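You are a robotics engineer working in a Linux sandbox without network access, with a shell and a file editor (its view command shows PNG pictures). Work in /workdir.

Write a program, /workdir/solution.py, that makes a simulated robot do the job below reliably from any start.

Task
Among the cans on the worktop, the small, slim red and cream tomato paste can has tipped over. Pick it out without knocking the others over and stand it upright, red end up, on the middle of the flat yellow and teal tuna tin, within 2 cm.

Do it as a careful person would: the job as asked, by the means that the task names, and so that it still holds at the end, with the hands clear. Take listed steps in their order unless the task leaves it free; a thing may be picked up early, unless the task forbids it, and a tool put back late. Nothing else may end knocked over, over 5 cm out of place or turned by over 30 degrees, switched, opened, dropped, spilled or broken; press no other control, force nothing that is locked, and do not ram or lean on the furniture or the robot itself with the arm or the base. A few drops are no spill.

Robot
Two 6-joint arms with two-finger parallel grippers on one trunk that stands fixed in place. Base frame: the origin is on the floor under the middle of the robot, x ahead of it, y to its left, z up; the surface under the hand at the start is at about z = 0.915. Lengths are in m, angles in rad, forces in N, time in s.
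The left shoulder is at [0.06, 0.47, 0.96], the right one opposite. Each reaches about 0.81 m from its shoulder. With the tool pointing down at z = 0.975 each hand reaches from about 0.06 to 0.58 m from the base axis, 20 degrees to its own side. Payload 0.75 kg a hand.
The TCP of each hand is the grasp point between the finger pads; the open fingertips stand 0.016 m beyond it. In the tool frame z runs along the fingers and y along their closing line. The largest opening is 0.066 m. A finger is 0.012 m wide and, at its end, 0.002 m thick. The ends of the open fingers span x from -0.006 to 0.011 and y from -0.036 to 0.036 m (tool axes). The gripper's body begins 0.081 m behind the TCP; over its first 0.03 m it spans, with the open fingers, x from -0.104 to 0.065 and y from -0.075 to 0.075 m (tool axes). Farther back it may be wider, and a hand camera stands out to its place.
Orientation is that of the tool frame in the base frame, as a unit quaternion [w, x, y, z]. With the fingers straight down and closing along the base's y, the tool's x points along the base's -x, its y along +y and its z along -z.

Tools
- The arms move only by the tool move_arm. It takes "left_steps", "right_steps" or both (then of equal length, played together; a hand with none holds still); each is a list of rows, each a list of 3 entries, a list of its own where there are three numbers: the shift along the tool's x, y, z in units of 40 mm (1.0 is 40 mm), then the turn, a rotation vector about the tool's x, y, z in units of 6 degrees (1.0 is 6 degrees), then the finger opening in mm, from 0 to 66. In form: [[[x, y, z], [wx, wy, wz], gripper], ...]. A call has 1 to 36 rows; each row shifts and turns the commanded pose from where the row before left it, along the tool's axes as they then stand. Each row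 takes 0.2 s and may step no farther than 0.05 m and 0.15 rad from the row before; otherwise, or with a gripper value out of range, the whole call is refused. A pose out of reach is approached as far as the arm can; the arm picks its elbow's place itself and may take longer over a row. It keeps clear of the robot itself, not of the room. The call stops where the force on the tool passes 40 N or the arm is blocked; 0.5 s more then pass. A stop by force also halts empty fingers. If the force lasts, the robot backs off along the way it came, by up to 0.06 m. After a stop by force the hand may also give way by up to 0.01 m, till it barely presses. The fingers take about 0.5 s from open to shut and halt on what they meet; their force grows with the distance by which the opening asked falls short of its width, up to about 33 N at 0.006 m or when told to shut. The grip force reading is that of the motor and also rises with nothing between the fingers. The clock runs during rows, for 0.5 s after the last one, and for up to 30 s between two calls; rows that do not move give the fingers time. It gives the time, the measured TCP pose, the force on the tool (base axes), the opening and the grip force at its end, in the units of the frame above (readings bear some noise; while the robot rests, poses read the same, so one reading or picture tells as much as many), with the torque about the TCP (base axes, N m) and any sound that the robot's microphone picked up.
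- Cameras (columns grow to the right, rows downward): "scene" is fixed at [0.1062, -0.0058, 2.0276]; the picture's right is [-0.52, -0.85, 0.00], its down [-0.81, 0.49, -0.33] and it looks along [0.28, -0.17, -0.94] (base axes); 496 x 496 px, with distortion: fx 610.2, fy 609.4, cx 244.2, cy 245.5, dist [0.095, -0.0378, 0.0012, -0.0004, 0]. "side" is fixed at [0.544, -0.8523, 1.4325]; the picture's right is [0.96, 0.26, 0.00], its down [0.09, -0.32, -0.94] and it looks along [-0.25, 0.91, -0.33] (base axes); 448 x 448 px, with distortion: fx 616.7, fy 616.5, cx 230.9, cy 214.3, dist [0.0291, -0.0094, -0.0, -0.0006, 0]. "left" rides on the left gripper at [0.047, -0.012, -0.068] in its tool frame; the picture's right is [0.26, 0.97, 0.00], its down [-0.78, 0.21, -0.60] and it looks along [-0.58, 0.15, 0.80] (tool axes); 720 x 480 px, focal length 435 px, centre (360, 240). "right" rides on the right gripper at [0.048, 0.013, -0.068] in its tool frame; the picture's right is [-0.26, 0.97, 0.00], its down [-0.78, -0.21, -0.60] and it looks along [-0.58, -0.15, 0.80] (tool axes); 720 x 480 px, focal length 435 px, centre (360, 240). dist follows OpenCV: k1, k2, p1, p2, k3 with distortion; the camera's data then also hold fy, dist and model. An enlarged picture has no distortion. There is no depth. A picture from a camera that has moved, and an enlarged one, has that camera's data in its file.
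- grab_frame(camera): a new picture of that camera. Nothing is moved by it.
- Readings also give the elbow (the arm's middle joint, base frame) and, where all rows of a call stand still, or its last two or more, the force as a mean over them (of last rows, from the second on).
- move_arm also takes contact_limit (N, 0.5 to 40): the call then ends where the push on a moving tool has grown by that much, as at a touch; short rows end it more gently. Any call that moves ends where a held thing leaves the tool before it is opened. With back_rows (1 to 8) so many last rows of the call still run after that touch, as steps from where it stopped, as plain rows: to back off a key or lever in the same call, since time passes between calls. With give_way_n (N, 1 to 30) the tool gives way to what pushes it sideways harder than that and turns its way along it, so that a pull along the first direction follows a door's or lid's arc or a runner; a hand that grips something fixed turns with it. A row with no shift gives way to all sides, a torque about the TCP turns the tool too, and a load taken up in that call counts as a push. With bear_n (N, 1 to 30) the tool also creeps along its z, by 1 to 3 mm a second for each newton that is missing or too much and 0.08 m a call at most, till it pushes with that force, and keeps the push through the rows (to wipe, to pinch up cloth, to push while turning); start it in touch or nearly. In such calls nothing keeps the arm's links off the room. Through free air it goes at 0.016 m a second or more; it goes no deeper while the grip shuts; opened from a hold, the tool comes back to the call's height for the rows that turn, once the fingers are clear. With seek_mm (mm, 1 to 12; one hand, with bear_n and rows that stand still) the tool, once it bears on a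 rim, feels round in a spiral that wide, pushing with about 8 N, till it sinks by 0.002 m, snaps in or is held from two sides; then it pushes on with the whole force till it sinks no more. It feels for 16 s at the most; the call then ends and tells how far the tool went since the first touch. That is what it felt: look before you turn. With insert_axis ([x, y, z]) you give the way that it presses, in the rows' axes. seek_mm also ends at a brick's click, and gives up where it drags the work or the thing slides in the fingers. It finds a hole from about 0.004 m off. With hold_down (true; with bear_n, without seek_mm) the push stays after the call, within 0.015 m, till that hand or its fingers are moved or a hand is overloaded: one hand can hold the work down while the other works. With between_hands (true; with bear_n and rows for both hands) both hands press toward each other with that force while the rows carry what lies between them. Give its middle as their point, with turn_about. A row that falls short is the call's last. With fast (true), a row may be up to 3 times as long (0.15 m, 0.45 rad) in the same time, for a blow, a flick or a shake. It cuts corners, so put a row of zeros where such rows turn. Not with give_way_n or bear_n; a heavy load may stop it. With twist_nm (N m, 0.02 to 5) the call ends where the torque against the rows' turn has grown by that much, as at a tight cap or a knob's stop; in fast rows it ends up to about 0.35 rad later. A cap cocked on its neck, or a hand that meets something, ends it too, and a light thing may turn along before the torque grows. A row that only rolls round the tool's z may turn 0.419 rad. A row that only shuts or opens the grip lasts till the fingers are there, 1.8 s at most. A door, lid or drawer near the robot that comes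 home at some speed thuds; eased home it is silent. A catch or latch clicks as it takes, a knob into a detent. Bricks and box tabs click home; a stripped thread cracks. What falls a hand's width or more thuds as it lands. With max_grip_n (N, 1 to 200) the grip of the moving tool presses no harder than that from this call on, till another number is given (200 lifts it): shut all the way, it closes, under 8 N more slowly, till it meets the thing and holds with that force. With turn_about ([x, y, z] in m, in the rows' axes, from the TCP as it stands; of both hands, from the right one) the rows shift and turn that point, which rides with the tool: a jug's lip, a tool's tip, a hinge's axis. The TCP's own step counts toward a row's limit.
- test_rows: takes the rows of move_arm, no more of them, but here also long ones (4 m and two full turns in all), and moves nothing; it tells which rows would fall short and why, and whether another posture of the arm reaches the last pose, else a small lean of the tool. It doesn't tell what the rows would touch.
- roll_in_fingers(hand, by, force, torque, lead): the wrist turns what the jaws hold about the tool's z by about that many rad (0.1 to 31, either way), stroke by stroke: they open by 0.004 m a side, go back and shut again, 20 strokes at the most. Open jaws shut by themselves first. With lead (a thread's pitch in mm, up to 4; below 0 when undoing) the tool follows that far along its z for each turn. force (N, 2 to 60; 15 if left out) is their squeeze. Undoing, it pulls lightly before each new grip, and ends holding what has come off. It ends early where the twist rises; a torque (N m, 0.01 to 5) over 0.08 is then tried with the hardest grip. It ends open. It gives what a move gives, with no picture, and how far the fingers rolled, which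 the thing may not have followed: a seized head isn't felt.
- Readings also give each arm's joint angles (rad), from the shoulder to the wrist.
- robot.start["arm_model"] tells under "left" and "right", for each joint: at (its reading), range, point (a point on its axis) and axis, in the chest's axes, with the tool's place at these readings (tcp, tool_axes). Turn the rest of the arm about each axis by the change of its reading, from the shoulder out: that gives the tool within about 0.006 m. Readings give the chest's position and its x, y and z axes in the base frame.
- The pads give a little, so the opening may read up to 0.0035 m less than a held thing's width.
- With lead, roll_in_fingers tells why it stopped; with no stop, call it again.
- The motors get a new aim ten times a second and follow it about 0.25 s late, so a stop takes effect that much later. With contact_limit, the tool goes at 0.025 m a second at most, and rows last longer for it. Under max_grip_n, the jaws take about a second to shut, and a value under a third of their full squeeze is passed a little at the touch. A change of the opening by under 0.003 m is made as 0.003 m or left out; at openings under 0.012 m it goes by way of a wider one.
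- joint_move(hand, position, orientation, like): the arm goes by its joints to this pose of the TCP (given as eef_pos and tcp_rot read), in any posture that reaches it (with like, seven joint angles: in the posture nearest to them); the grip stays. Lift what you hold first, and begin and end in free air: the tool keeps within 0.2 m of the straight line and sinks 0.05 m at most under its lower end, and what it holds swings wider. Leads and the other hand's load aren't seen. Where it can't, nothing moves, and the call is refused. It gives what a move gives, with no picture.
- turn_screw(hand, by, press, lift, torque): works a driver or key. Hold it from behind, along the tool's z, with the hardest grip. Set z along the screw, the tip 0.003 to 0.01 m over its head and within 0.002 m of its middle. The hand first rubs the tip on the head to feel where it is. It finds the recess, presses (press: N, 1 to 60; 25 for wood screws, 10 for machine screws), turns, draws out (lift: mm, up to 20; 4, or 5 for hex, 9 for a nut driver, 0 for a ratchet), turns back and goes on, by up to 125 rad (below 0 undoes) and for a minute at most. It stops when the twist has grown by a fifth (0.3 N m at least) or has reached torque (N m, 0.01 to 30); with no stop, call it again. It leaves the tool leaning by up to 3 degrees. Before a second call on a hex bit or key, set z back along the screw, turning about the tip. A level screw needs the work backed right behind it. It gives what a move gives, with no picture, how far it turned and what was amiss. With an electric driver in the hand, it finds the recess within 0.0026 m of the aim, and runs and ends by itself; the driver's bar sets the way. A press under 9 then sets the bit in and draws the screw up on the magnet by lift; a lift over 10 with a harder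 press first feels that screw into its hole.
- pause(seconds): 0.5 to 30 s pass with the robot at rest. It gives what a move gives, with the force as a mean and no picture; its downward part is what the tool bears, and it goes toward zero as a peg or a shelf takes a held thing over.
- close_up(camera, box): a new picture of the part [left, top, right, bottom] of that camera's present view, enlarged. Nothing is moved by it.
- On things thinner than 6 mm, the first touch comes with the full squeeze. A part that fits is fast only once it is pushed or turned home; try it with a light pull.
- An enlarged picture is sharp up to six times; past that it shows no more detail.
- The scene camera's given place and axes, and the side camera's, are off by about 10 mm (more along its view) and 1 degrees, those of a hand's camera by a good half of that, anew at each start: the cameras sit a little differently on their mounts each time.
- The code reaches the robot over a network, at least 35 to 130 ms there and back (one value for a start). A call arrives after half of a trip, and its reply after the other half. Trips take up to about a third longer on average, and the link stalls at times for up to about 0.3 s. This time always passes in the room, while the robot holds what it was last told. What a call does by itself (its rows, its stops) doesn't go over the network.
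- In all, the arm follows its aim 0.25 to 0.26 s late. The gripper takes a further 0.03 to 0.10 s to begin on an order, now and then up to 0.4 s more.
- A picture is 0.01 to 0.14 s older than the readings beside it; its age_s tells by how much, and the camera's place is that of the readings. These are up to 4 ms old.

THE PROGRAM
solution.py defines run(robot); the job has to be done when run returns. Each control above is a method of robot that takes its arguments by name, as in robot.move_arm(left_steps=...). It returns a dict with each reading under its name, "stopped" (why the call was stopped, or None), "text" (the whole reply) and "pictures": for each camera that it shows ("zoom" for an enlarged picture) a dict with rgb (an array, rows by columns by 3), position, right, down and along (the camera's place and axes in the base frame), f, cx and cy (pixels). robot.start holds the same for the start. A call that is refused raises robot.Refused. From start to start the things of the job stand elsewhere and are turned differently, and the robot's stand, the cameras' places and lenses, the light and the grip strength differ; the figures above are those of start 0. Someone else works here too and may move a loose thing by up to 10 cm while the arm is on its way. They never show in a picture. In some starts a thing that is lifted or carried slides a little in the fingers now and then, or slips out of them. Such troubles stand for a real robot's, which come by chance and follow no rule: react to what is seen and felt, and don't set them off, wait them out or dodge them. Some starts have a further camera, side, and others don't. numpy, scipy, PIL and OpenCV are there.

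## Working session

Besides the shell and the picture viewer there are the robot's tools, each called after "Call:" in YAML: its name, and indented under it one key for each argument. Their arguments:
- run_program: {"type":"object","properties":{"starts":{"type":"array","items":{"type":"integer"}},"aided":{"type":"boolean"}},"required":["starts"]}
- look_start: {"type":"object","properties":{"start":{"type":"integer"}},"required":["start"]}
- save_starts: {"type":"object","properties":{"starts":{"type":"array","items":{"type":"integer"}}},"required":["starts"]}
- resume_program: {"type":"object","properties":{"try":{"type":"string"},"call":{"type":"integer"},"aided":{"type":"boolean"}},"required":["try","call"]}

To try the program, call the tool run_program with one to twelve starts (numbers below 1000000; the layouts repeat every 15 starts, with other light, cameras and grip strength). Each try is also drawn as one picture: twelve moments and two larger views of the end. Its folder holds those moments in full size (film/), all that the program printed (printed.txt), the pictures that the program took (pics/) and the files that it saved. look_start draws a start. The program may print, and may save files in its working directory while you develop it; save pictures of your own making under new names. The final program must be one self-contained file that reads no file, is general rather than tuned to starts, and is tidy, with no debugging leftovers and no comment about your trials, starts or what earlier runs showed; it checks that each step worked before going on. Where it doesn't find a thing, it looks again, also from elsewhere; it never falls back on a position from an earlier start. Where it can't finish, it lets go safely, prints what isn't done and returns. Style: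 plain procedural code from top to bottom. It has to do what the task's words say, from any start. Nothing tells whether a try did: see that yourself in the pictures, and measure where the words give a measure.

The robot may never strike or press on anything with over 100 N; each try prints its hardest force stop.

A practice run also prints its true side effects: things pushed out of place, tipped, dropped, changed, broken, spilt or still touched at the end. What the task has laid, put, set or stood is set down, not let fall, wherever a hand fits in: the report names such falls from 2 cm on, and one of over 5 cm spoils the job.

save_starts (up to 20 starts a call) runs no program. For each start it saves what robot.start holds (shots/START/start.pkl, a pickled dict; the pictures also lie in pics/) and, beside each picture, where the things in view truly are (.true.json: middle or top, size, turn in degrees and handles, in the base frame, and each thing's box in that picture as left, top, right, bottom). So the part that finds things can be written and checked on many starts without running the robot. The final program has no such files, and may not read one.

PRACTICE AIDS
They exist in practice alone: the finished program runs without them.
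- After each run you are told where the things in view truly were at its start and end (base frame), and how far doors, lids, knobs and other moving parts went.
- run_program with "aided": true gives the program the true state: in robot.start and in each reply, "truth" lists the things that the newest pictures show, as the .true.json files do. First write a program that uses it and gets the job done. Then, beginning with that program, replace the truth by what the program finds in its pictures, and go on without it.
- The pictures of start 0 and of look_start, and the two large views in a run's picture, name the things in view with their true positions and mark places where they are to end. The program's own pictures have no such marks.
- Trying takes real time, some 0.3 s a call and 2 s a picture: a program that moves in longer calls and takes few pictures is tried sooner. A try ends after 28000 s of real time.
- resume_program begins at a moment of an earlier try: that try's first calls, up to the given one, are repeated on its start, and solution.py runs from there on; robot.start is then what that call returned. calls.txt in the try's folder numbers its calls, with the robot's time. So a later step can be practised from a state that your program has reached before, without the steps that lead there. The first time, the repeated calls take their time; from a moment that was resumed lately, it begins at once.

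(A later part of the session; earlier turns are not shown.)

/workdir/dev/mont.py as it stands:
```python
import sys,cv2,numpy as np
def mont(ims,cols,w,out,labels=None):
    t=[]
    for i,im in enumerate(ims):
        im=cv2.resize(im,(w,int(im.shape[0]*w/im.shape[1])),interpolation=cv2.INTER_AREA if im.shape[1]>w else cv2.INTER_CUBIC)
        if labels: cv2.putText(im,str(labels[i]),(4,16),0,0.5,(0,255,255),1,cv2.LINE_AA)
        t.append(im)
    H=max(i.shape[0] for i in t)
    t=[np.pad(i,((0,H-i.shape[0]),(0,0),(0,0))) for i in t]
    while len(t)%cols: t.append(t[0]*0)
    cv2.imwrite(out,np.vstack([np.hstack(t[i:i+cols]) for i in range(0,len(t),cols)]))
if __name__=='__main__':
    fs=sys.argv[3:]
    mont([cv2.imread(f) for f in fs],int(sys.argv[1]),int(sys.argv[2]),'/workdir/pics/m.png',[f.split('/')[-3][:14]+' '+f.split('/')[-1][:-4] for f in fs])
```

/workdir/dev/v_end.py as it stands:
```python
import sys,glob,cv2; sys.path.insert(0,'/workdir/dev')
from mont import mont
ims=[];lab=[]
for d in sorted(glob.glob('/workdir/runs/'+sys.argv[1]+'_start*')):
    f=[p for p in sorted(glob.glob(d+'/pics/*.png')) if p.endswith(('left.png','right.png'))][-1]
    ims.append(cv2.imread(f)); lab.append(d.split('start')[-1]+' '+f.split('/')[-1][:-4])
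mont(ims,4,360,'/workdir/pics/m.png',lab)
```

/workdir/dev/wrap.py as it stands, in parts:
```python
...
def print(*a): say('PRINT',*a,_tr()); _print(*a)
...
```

View /workdir/pics/m.png

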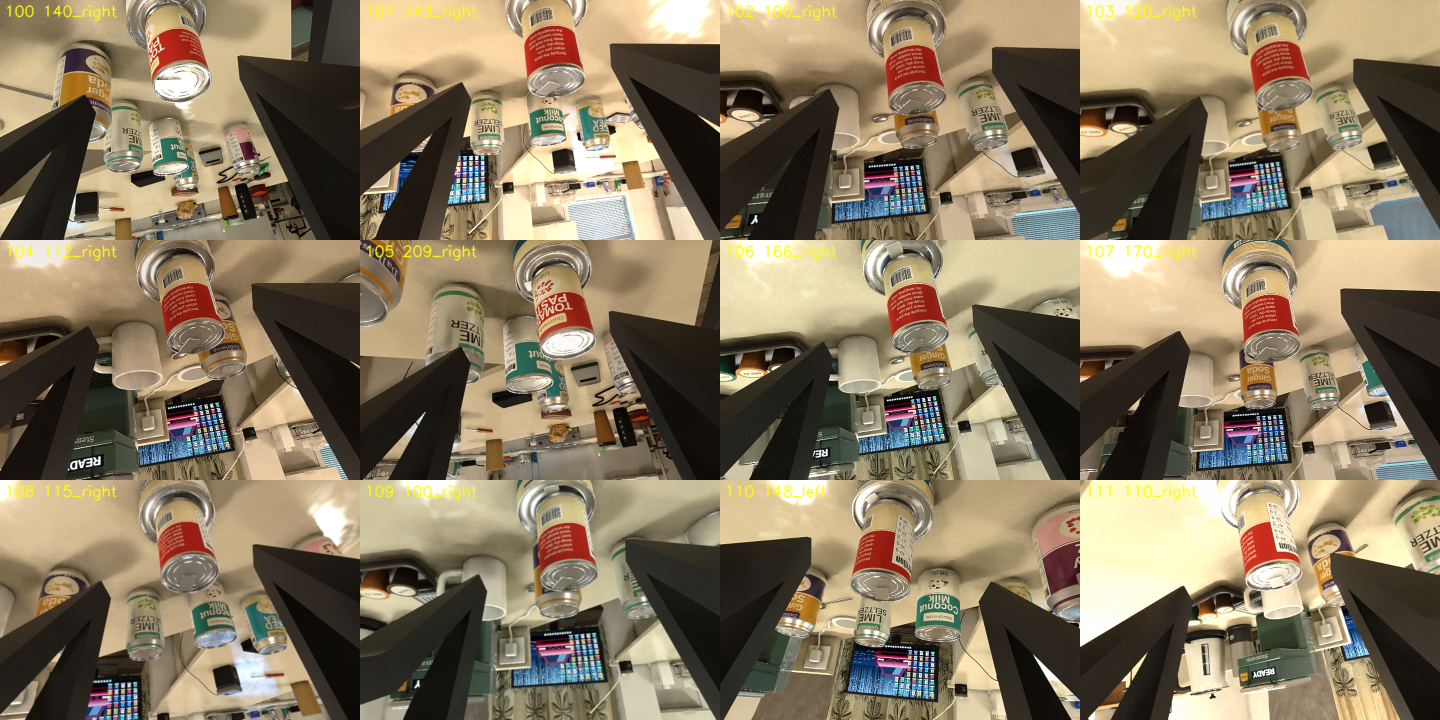

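```bash
cd /workdir && cat > dev/v_retry.py <<'EOF'
import sys,glob,cv2,numpy as np; sys.path.insert(0,'/workdir/dev')
from mont import mont
ims=[];lab=[]
for s in sys.argv[2:]:
    d=f'/workdir/runs/{sys.argv[1]}_start{s}'
    P=sorted(glob.glob(d+'/pics/*.png')); num=lambda p:int(p.split('/')[-1][:3]); hand=lambda p:p.endswith(('left.png','right.png'))
    ref=cv2.resize(cv2.imread(P[[p.endswith('zoom.png') for p in P].index(True)]),(64,64)).astype(float)
    ov=[p for p in P if p.endswith('zoom.png') and np.median(np.abs(cv2.resize(cv2.imread(p),(64,64))-ref))<4]
    k=[i for i in range(4,len(P)-1) if hand(P[i]) and hand(P[i+1]) and num(P[i+1])==num(P[i])+1][0]
    before=[p for p in ov if num(p)<num(P[k])][-2]; after=[p for p in ov if num(p)>num(P[k])][0]
    for p in (before,after):
        ims.append(cv2.imread(p)[90:400,90:400]); lab.append(s+' '+p.split('/')[-1][:3])
mont(ims,6,240,'/workdir/pics/m.png',lab)
EOF
python3 dev/v_retry.py 030 100 101 105 106 107 108 111; ls runs/030_start110/pics | grep png | sed 's/_zoom.png/z/;s/_left.png/L/;s/_right.png/R/' | tr '\n' ' '
```

```text
000L 000R 000_scene.png 000_side.png 001z 002z 003z 006z 007L 009L 012L 015L 019L 020z 022L 025L 028L 045L 050L 053z 054z 055z 058z 059R 061R 064R 067R 071R 072z 074R 077R 079R 080z 097R 102R 105z 106z 107z 110z 111L 113L 115L 118L 121L 122z 124L 127L 129L 130z 143L 148L 150z 151z 153z Traceback (most recent call last):
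  File "/workdir/dev/v_retry.py", line 10, in <module>
    before=[p for p in ov if num(p)<num(P[k])][-2]; after=[p for p in ov if num(p)>num(P[k])][0]
           ~~~~~~~~~~~~~~~~~~~~~~~~~~~~~~~~~~~^^^^
IndexError: list index out of range
```

View /workdir/pics/m.png

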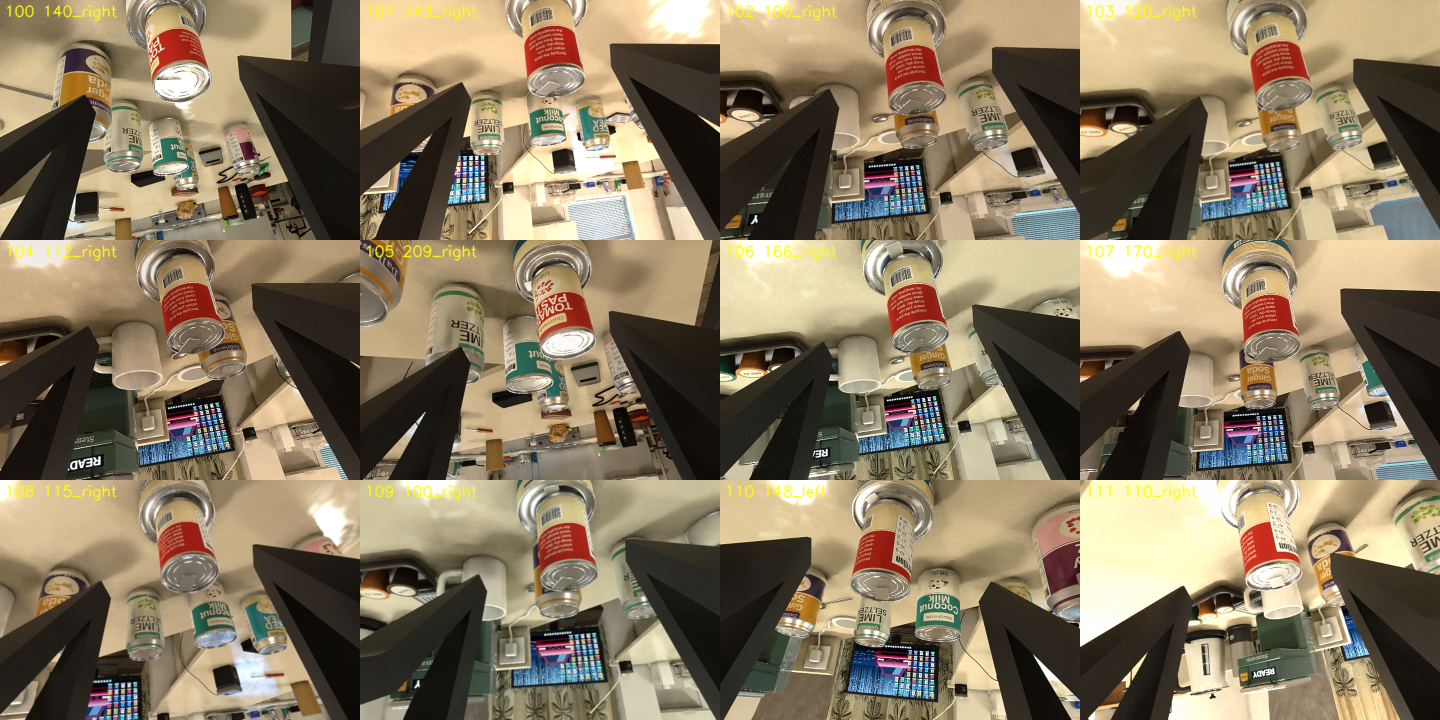

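```bash
cd /workdir && python3 - <<'EOF'
p='dev/v_retry.py'; s=open(p).read()
s=s.replace("before=[p for p in ov if num(p)<num(P[k])][-2];","before=[p for i,p in enumerate(P[:k]) if p in ov and P[i+1].endswith('zoom.png') and num(P[i+1])==num(p)+1][-1];")
s=s.replace("mont(ims,6,240","""d='/workdir/runs/030_start110/pics/'
for n in ('106_zoom','107_zoom','151_zoom','102_right'): ims.append(cv2.imread(d+n+'.png')); lab.append('110 '+n)
mont(ims,6,240""")
open(p,'w').write(s)
EOF
python3 dev/v_retry.py 030 100 101 105 106 107 108 111 && echo ok
```

```text
Traceback (most recent call last):
  File "/workdir/dev/v_retry.py", line 10, in <module>
    before=[p for i,p in enumerate(P[:k]) if p in ov and P[i+1].endswith('zoom.png') and num(P[i+1])==num(p)+1][-1]; after=[p for p in ov if num(p)>num(P[k])][0]
                                                                                                                           ~~~~~~~~~~~~~~~~~~~~~~~~~~~~~~~~~~~^^^
IndexError: list index out of range
```

```bash
cd /workdir && cat > dev/v_retry.py <<'EOF'
import sys,glob,cv2,numpy as np; sys.path.insert(0,'/workdir/dev')
from mont import mont
ims=[];lab=[]
def g(p):
    a=cv2.resize(cv2.imread(p,0),(64,64),interpolation=cv2.INTER_AREA).astype(float); return (a-a.mean())/a.std()
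for s in sys.argv[2:]:
    d=f'/workdir/runs/{sys.argv[1]}_start{s}'
    P=sorted(glob.glob(d+'/pics/*.png')); num=lambda p:int(p.split('/')[-1][:3]); hand=lambda p:p.endswith(('left.png','right.png'))
    Z=[p for p in P if p.endswith('zoom.png')]; ref=g(Z[0])
    ov=[p for i,p in enumerate(P[:-1]) if p in Z and (g(p)*ref).mean()>0.8 and P[i+1] in Z]
    k=[i for i in range(4,len(P)-1) if hand(P[i]) and hand(P[i+1]) and num(P[i+1])==num(P[i])+1][0]
    print(s,[num(p) for p in ov],num(P[k]))
    for p in ([p for p in ov if num(p)<num(P[k])][-1],[p for p in ov if num(p)>num(P[k])][0]):
        ims.append(cv2.imread(p)[90:400,90:400]); lab.append(s+' '+p.split('/')[-1][:3])
d='/workdir/runs/030_start110/pics/'
for n in ('106_zoom','107_zoom','151_zoom','102_right'): ims.append(cv2.imread(d+n+'.png')); lab.append('110 '+n)
mont(ims,6,240,'/workdir/pics/m2.png',lab)
EOF
python3 dev/v_retry.py 030 100 101 105 106 107 108 111 && echo ok
```

```text
100 [1, 57, 87, 143] 83
101 [1, 56, 86, 145] 82
105 [1, 52, 65, 116, 158, 212] 60
106 [1, 57, 88, 110, 168] 83
107 [1, 52, 65, 91, 115, 172] 60
108 [1, 54, 67, 117] 62
111 [1, 53, 66, 113] 61
ok
```

View /workdir/pics/m2.png

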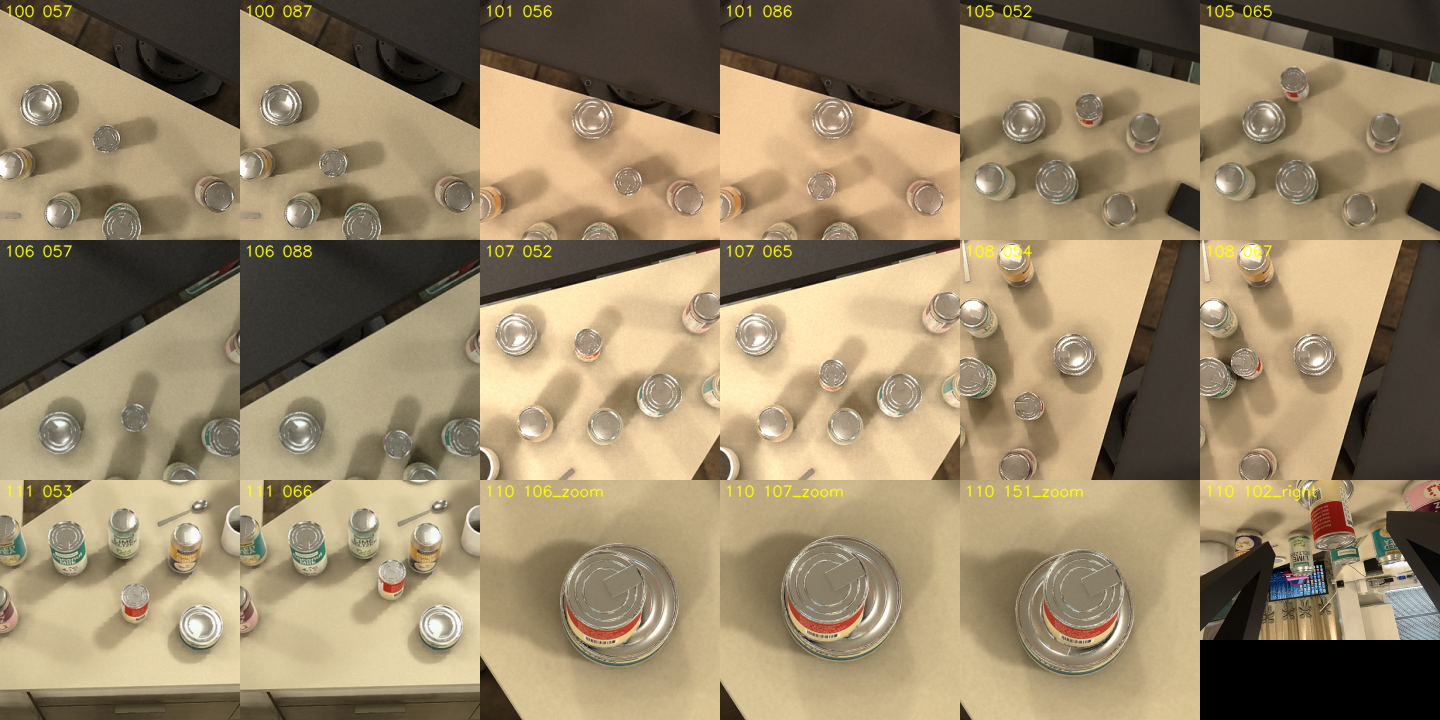

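Call:
run_program:
  starts: [112,113,114]

```text
start 112: the program ran to its end; ended at 133 s after 94 calls; force stops 0; side effects: none; picture: runs/031_start112/film.png
truly, at the start (base frame, m): tomato paste can middle [0.43, 0.056, 0.942], turned -90.0 degrees; tuna can middle [0.336, -0.16, 0.935], turned -20.0 degrees; buckle middle [0.375, 0.505, 0.92], turned -60.0 degrees; steel key middle [0.378, 0.582, 0.916], turned to -0.0 degrees (shut -70.0, open 70.0); brass key middle [0.342, 0.604, 0.916], turned to -0.0 degrees (shut -70.0, open 70.0); house keys middle [0.37, 0.61, 0.916], turned -100.0 degrees; gum pack flap middle [0.361, 0.697, 0.939], turned to -0.0 degrees (shut 0.0, open 150.0); dark coffee pod middle [0.539, -0.458, 0.939], turned -73.0 degrees; mild coffee pod middle [0.538, -0.514, 0.939], turned -102.0 degrees; phone middle [0.5, 0.37, 0.92], turned -12.0 degrees; decaf coffee pod middle [0.536, -0.57, 0.939], turned -96.0 degrees; cherry fizz can middle [0.38, 0.2, 0.976], turned -90.0 degrees; coffee pod tray middle [0.54, -0.52, 0.926], turned -90.0 degrees; gum pack middle [0.361, 0.715, 0.932], turned -98.0 degrees; white mug middle [0.551, -0.336, 0.961], turned -120.0 degrees; coffee maker lid middle [0.679, -0.44, 1.141], turned to -0.0 degrees (shut 0.0, open 85.0)
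truly, at the end (base frame, m): tomato paste can middle [0.338, -0.158, 0.997], turned 45.0 degrees; tuna can middle [0.336, -0.16, 0.935], turned -20.0 degrees; buckle middle [0.375, 0.505, 0.92], turned -60.0 degrees; steel key middle [0.378, 0.582, 0.916], turned to -0.0 degrees (shut -70.0, open 70.0); brass key middle [0.342, 0.604, 0.916], turned to -0.0 degrees (shut -70.0, open 70.0); gum pack flap middle [0.361, 0.697, 0.939], turned to -0.0 degrees (shut 0.0, open 150.0); dark coffee pod middle [0.539, -0.458, 0.939], turned -73.0 degrees; mild coffee pod middle [0.538, -0.514, 0.939], turned -102.0 degrees; phone middle [0.5, 0.37, 0.92], turned -12.0 degrees; decaf coffee pod middle [0.536, -0.57, 0.939], turned -96.0 degrees; gum pack middle [0.361, 0.715, 0.932], turned -98.0 degrees; cherry fizz can middle [0.38, 0.2, 0.976], turned -90.0 degrees; coffee pod tray middle [0.54, -0.52, 0.926], turned -90.0 degrees; white mug middle [0.551, -0.336, 0.961], turned -120.0 degrees; coffee maker lid middle [0.679, -0.44, 1.141], turned to -0.0 degrees (shut 0.0, open 85.0); lanyard middle [0.521, 0.676, 0.92]
truly, parts that move: steel key turns from -70 (shut) to 70 (open) degrees: -0 at the start, -0 to -0 on the way, -0 at the end; brass key turns from -70 (shut) to 70 (open) degrees: -0 at the start, -0 to -0 on the way, -0 at the end; gum pack flap turns from 0 (shut) to 150 (open) degrees: -0 at the start, -0 to -0 on the way, -0 at the end; coffee maker lid turns from 0 (shut) to 85 (open) degrees: -0 at the start, -0 to -0 on the way, -0 at the end; bar top drawer slides from 0 (shut) to 210 (open) mm: 0 at the start, 0 to 0 on the way, 0 at the end
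Starting over: the can is not where it was.
Done: the can stands on the tin, red end up, 3 mm off its middle.

start 113: the program ran to its end; ended at 153 s after 104 calls; force stops 0; side effects: none; picture: runs/031_start113/film.png
truly, at the start (base frame, m): tomato paste can middle [0.43, 0.056, 0.942], turned -90.0 degrees; tuna can middle [0.342, -0.087, 0.935], turned -107.0 degrees; buckle middle [0.375, 0.505, 0.92], turned -60.0 degrees; steel key middle [0.378, 0.582, 0.916], turned to -0.0 degrees (shut -70.0, open 70.0); brass key middle [0.342, 0.604, 0.916], turned to -0.0 degrees (shut -70.0, open 70.0); house keys middle [0.37, 0.61, 0.916], turned -100.0 degrees; coffee maker brew button middle [0.609, -0.484, 1.111], slid to -0.0 (shut 0.0, open 0.002); gum pack flap middle [0.361, 0.697, 0.939], turned to -0.0 degrees (shut 0.0, open 150.0); dark coffee pod middle [0.539, -0.458, 0.939], turned -73.0 degrees; mild coffee pod middle [0.538, -0.514, 0.939], turned -102.0 degrees; phone middle [0.5, 0.37, 0.92], turned -12.0 degrees; decaf coffee pod middle [0.536, -0.57, 0.939], turned -96.0 degrees; cherry fizz can middle [0.38, 0.2, 0.976], turned -90.0 degrees; coffee pod tray middle [0.54, -0.52, 0.926], turned -90.0 degrees; gum pack middle [0.361, 0.715, 0.932], turned -98.0 degrees; white mug middle [0.551, -0.336, 0.961], turned -120.0 degrees
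truly, at the end (base frame, m): tomato paste can middle [0.344, -0.09, 0.997], turned 162.0 degrees; tuna can middle [0.342, -0.087, 0.935], turned -107.0 degrees; buckle middle [0.375, 0.505, 0.92], turned -60.0 degrees; steel key middle [0.378, 0.582, 0.916], turned to -0.0 degrees (shut -70.0, open 70.0); brass key middle [0.342, 0.604, 0.916], turned to -0.0 degrees (shut -70.0, open 70.0); coffee maker brew button middle [0.609, -0.484, 1.111], slid to -0.0 (shut 0.0, open 0.002); gum pack flap middle [0.361, 0.697, 0.939], turned to -0.0 degrees (shut 0.0, open 150.0); dark coffee pod middle [0.539, -0.458, 0.939], turned -73.0 degrees; mild coffee pod middle [0.538, -0.514, 0.939], turned -102.0 degrees; phone middle [0.5, 0.37, 0.92], turned -12.0 degrees; decaf coffee pod middle [0.536, -0.57, 0.939], turned -96.0 degrees; cherry fizz can middle [0.38, 0.2, 0.976], turned -90.0 degrees; gum pack middle [0.361, 0.715, 0.932], turned -98.0 degrees; coffee pod tray middle [0.54, -0.52, 0.926], turned -90.0 degrees; white mug middle [0.551, -0.336, 0.961], turned -120.0 degrees; memory stick middle [0.457, 0.72, 0.919], turned -125.0 degrees
truly, parts that move: steel key turns from -70 (shut) to 70 (open) degrees: -0 at the start, -0 to -0 on the way, -0 at the end; brass key turns from -70 (shut) to 70 (open) degrees: -0 at the start, -0 to -0 on the way, -0 at the end; coffee maker brew button slides from 0 (shut) to 2 (open) mm: -0 at the start, -0 to -0 on the way, -0 at the end; gum pack flap turns from 0 (shut) to 150 (open) degrees: -0 at the start, -0 to -0 on the way, -0 at the end; coffee maker lid turns from 0 (shut) to 85 (open) degrees: -0 at the start, -0 to -0 on the way, -0 at the end
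Starting over: the left arm was stopped: stopped in row 6 (left hand): the held thing left the tool; the commanded pose is now the measured one.
Done: the can stands on the tin, red end up, 8 mm off its middle.

start 114: the program ran to its end; ended at 127 s after 91 calls; force stops 0; side effects: none; picture: runs/031_start114/film.png
truly, at the start (base frame, m): tomato paste can middle [0.48, 0.006, 0.942], turned -90.0 degrees; tuna can middle [0.391, -0.053, 0.935], turned 35.0 degrees; buckle middle [0.425, 0.455, 0.92], turned -60.0 degrees; brass key middle [0.392, 0.554, 0.916], turned to -0.0 degrees (shut -70.0, open 70.0); steel key middle [0.428, 0.532, 0.916], turned to -0.0 degrees (shut -70.0, open 70.0); house keys middle [0.42, 0.56, 0.916], turned -100.0 degrees; gum pack flap middle [0.411, 0.647, 0.939], turned to -0.0 degrees (shut 0.0, open 150.0); gum pack middle [0.411, 0.665, 0.932], turned -98.0 degrees; dark coffee pod middle [0.589, -0.508, 0.939], turned -73.0 degrees; mild coffee pod middle [0.588, -0.564, 0.939], turned -102.0 degrees; phone middle [0.55, 0.32, 0.92], turned -12.0 degrees; memory stick middle [0.507, 0.67, 0.919], turned -125.0 degrees; white mug middle [0.601, -0.386, 0.961], turned -120.0 degrees; coffee pod tray middle [0.59, -0.57, 0.926], turned -90.0 degrees; decaf coffee pod middle [0.586, -0.62, 0.939], turned -96.0 degrees; ginger soda can middle [0.56, -0.24, 0.976], turned -90.0 degrees
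truly, at the end (base frame, m): tomato paste can middle [0.392, -0.05, 0.997], turned 37.0 degrees; tuna can middle [0.391, -0.053, 0.935], turned 35.0 degrees; buckle middle [0.425, 0.455, 0.92], turned -60.0 degrees; brass key middle [0.392, 0.554, 0.916], turned to -0.0 degrees (shut -70.0, open 70.0); steel key middle [0.428, 0.532, 0.916], turned to -0.0 degrees (shut -70.0, open 70.0); gum pack flap middle [0.411, 0.647, 0.939], turned to -0.0 degrees (shut 0.0, open 150.0); gum pack middle [0.411, 0.665, 0.932], turned -98.0 degrees; dark coffee pod middle [0.589, -0.508, 0.939], turned -73.0 degrees; mild coffee pod middle [0.588, -0.564, 0.939], turned -102.0 degrees; memory stick middle [0.507, 0.67, 0.919], turned -125.0 degrees; white mug middle [0.601, -0.386, 0.961], turned -120.0 degrees; phone middle [0.55, 0.32, 0.92], turned -12.0 degrees; coffee pod tray middle [0.59, -0.57, 0.926], turned -90.0 degrees; decaf coffee pod middle [0.586, -0.62, 0.939], turned -96.0 degrees; ginger soda can middle [0.56, -0.24, 0.976], turned -90.0 degrees; cherry fizz can middle [0.43, 0.15, 0.976], turned -90.0 degrees
truly, parts that move: brass key turns from -70 (shut) to 70 (open) degrees: -0 at the start, -0 to -0 on the way, -0 at the end; steel key turns from -70 (shut) to 70 (open) degrees: -0 at the start, -0 to -0 on the way, -0 at the end; gum pack flap turns from 0 (shut) to 150 (open) degrees: -0 at the start, -0 to -0 on the way, -0 at the end; bar top drawer slides from 0 (shut) to 210 (open) mm: 0 at the start, 0 to 0 on the way, 0 at the end; coffee maker lid turns from 0 (shut) to 85 (open) degrees: -0 at the start, -0 to -0 on the way, -0 at the end; coffee maker brew button slides from 0 (shut) to 2 (open) mm: -0 at the start, -0 to -0 on the way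, -0 at the end
Done: the can stands on the tin, red end up, 4 mm off its middle.
```

```bash
cd /workdir && python3 dev/v_end.py 031; python3 dev/v_retry.py 031 112; ls -la pics/m.png pics/m2.png; cat src/*.py | diff - solution.py && echo same; wc -l solution.py
```

```text
112 [1, 50, 63, 110] 58
-rw-r--r-- 1 agent agent 484494 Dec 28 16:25 pics/m.png
-rw-r--r-- 1 agent agent 521728 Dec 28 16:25 pics/m2.png
same
1161 solution.py
```

View /workdir/pics/m.png

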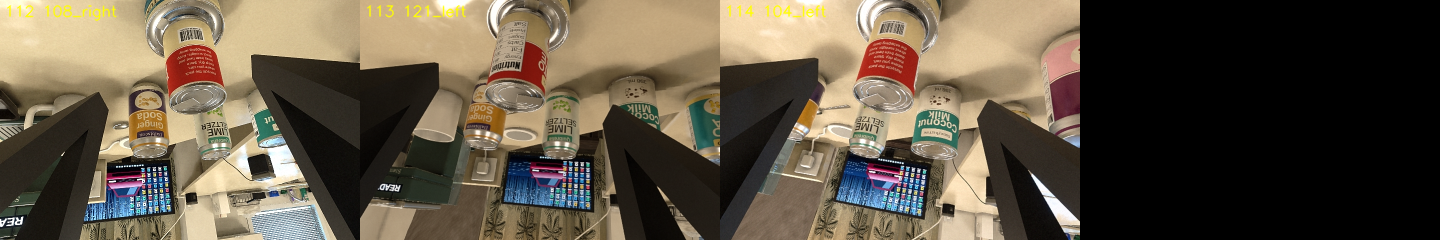

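View /workdir/pics/m2.png

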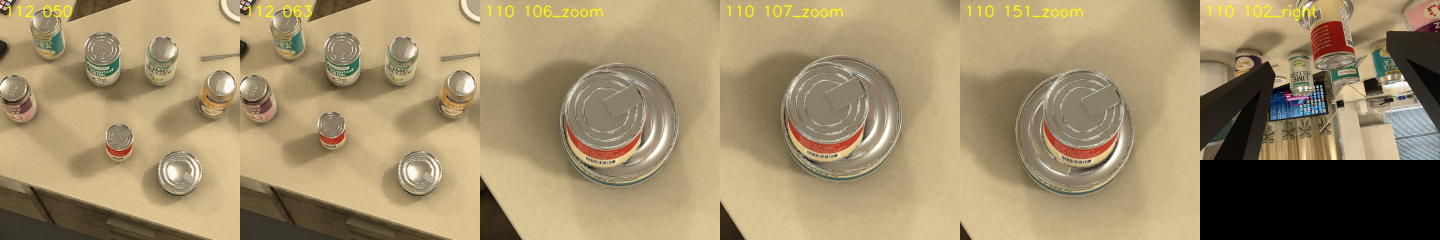

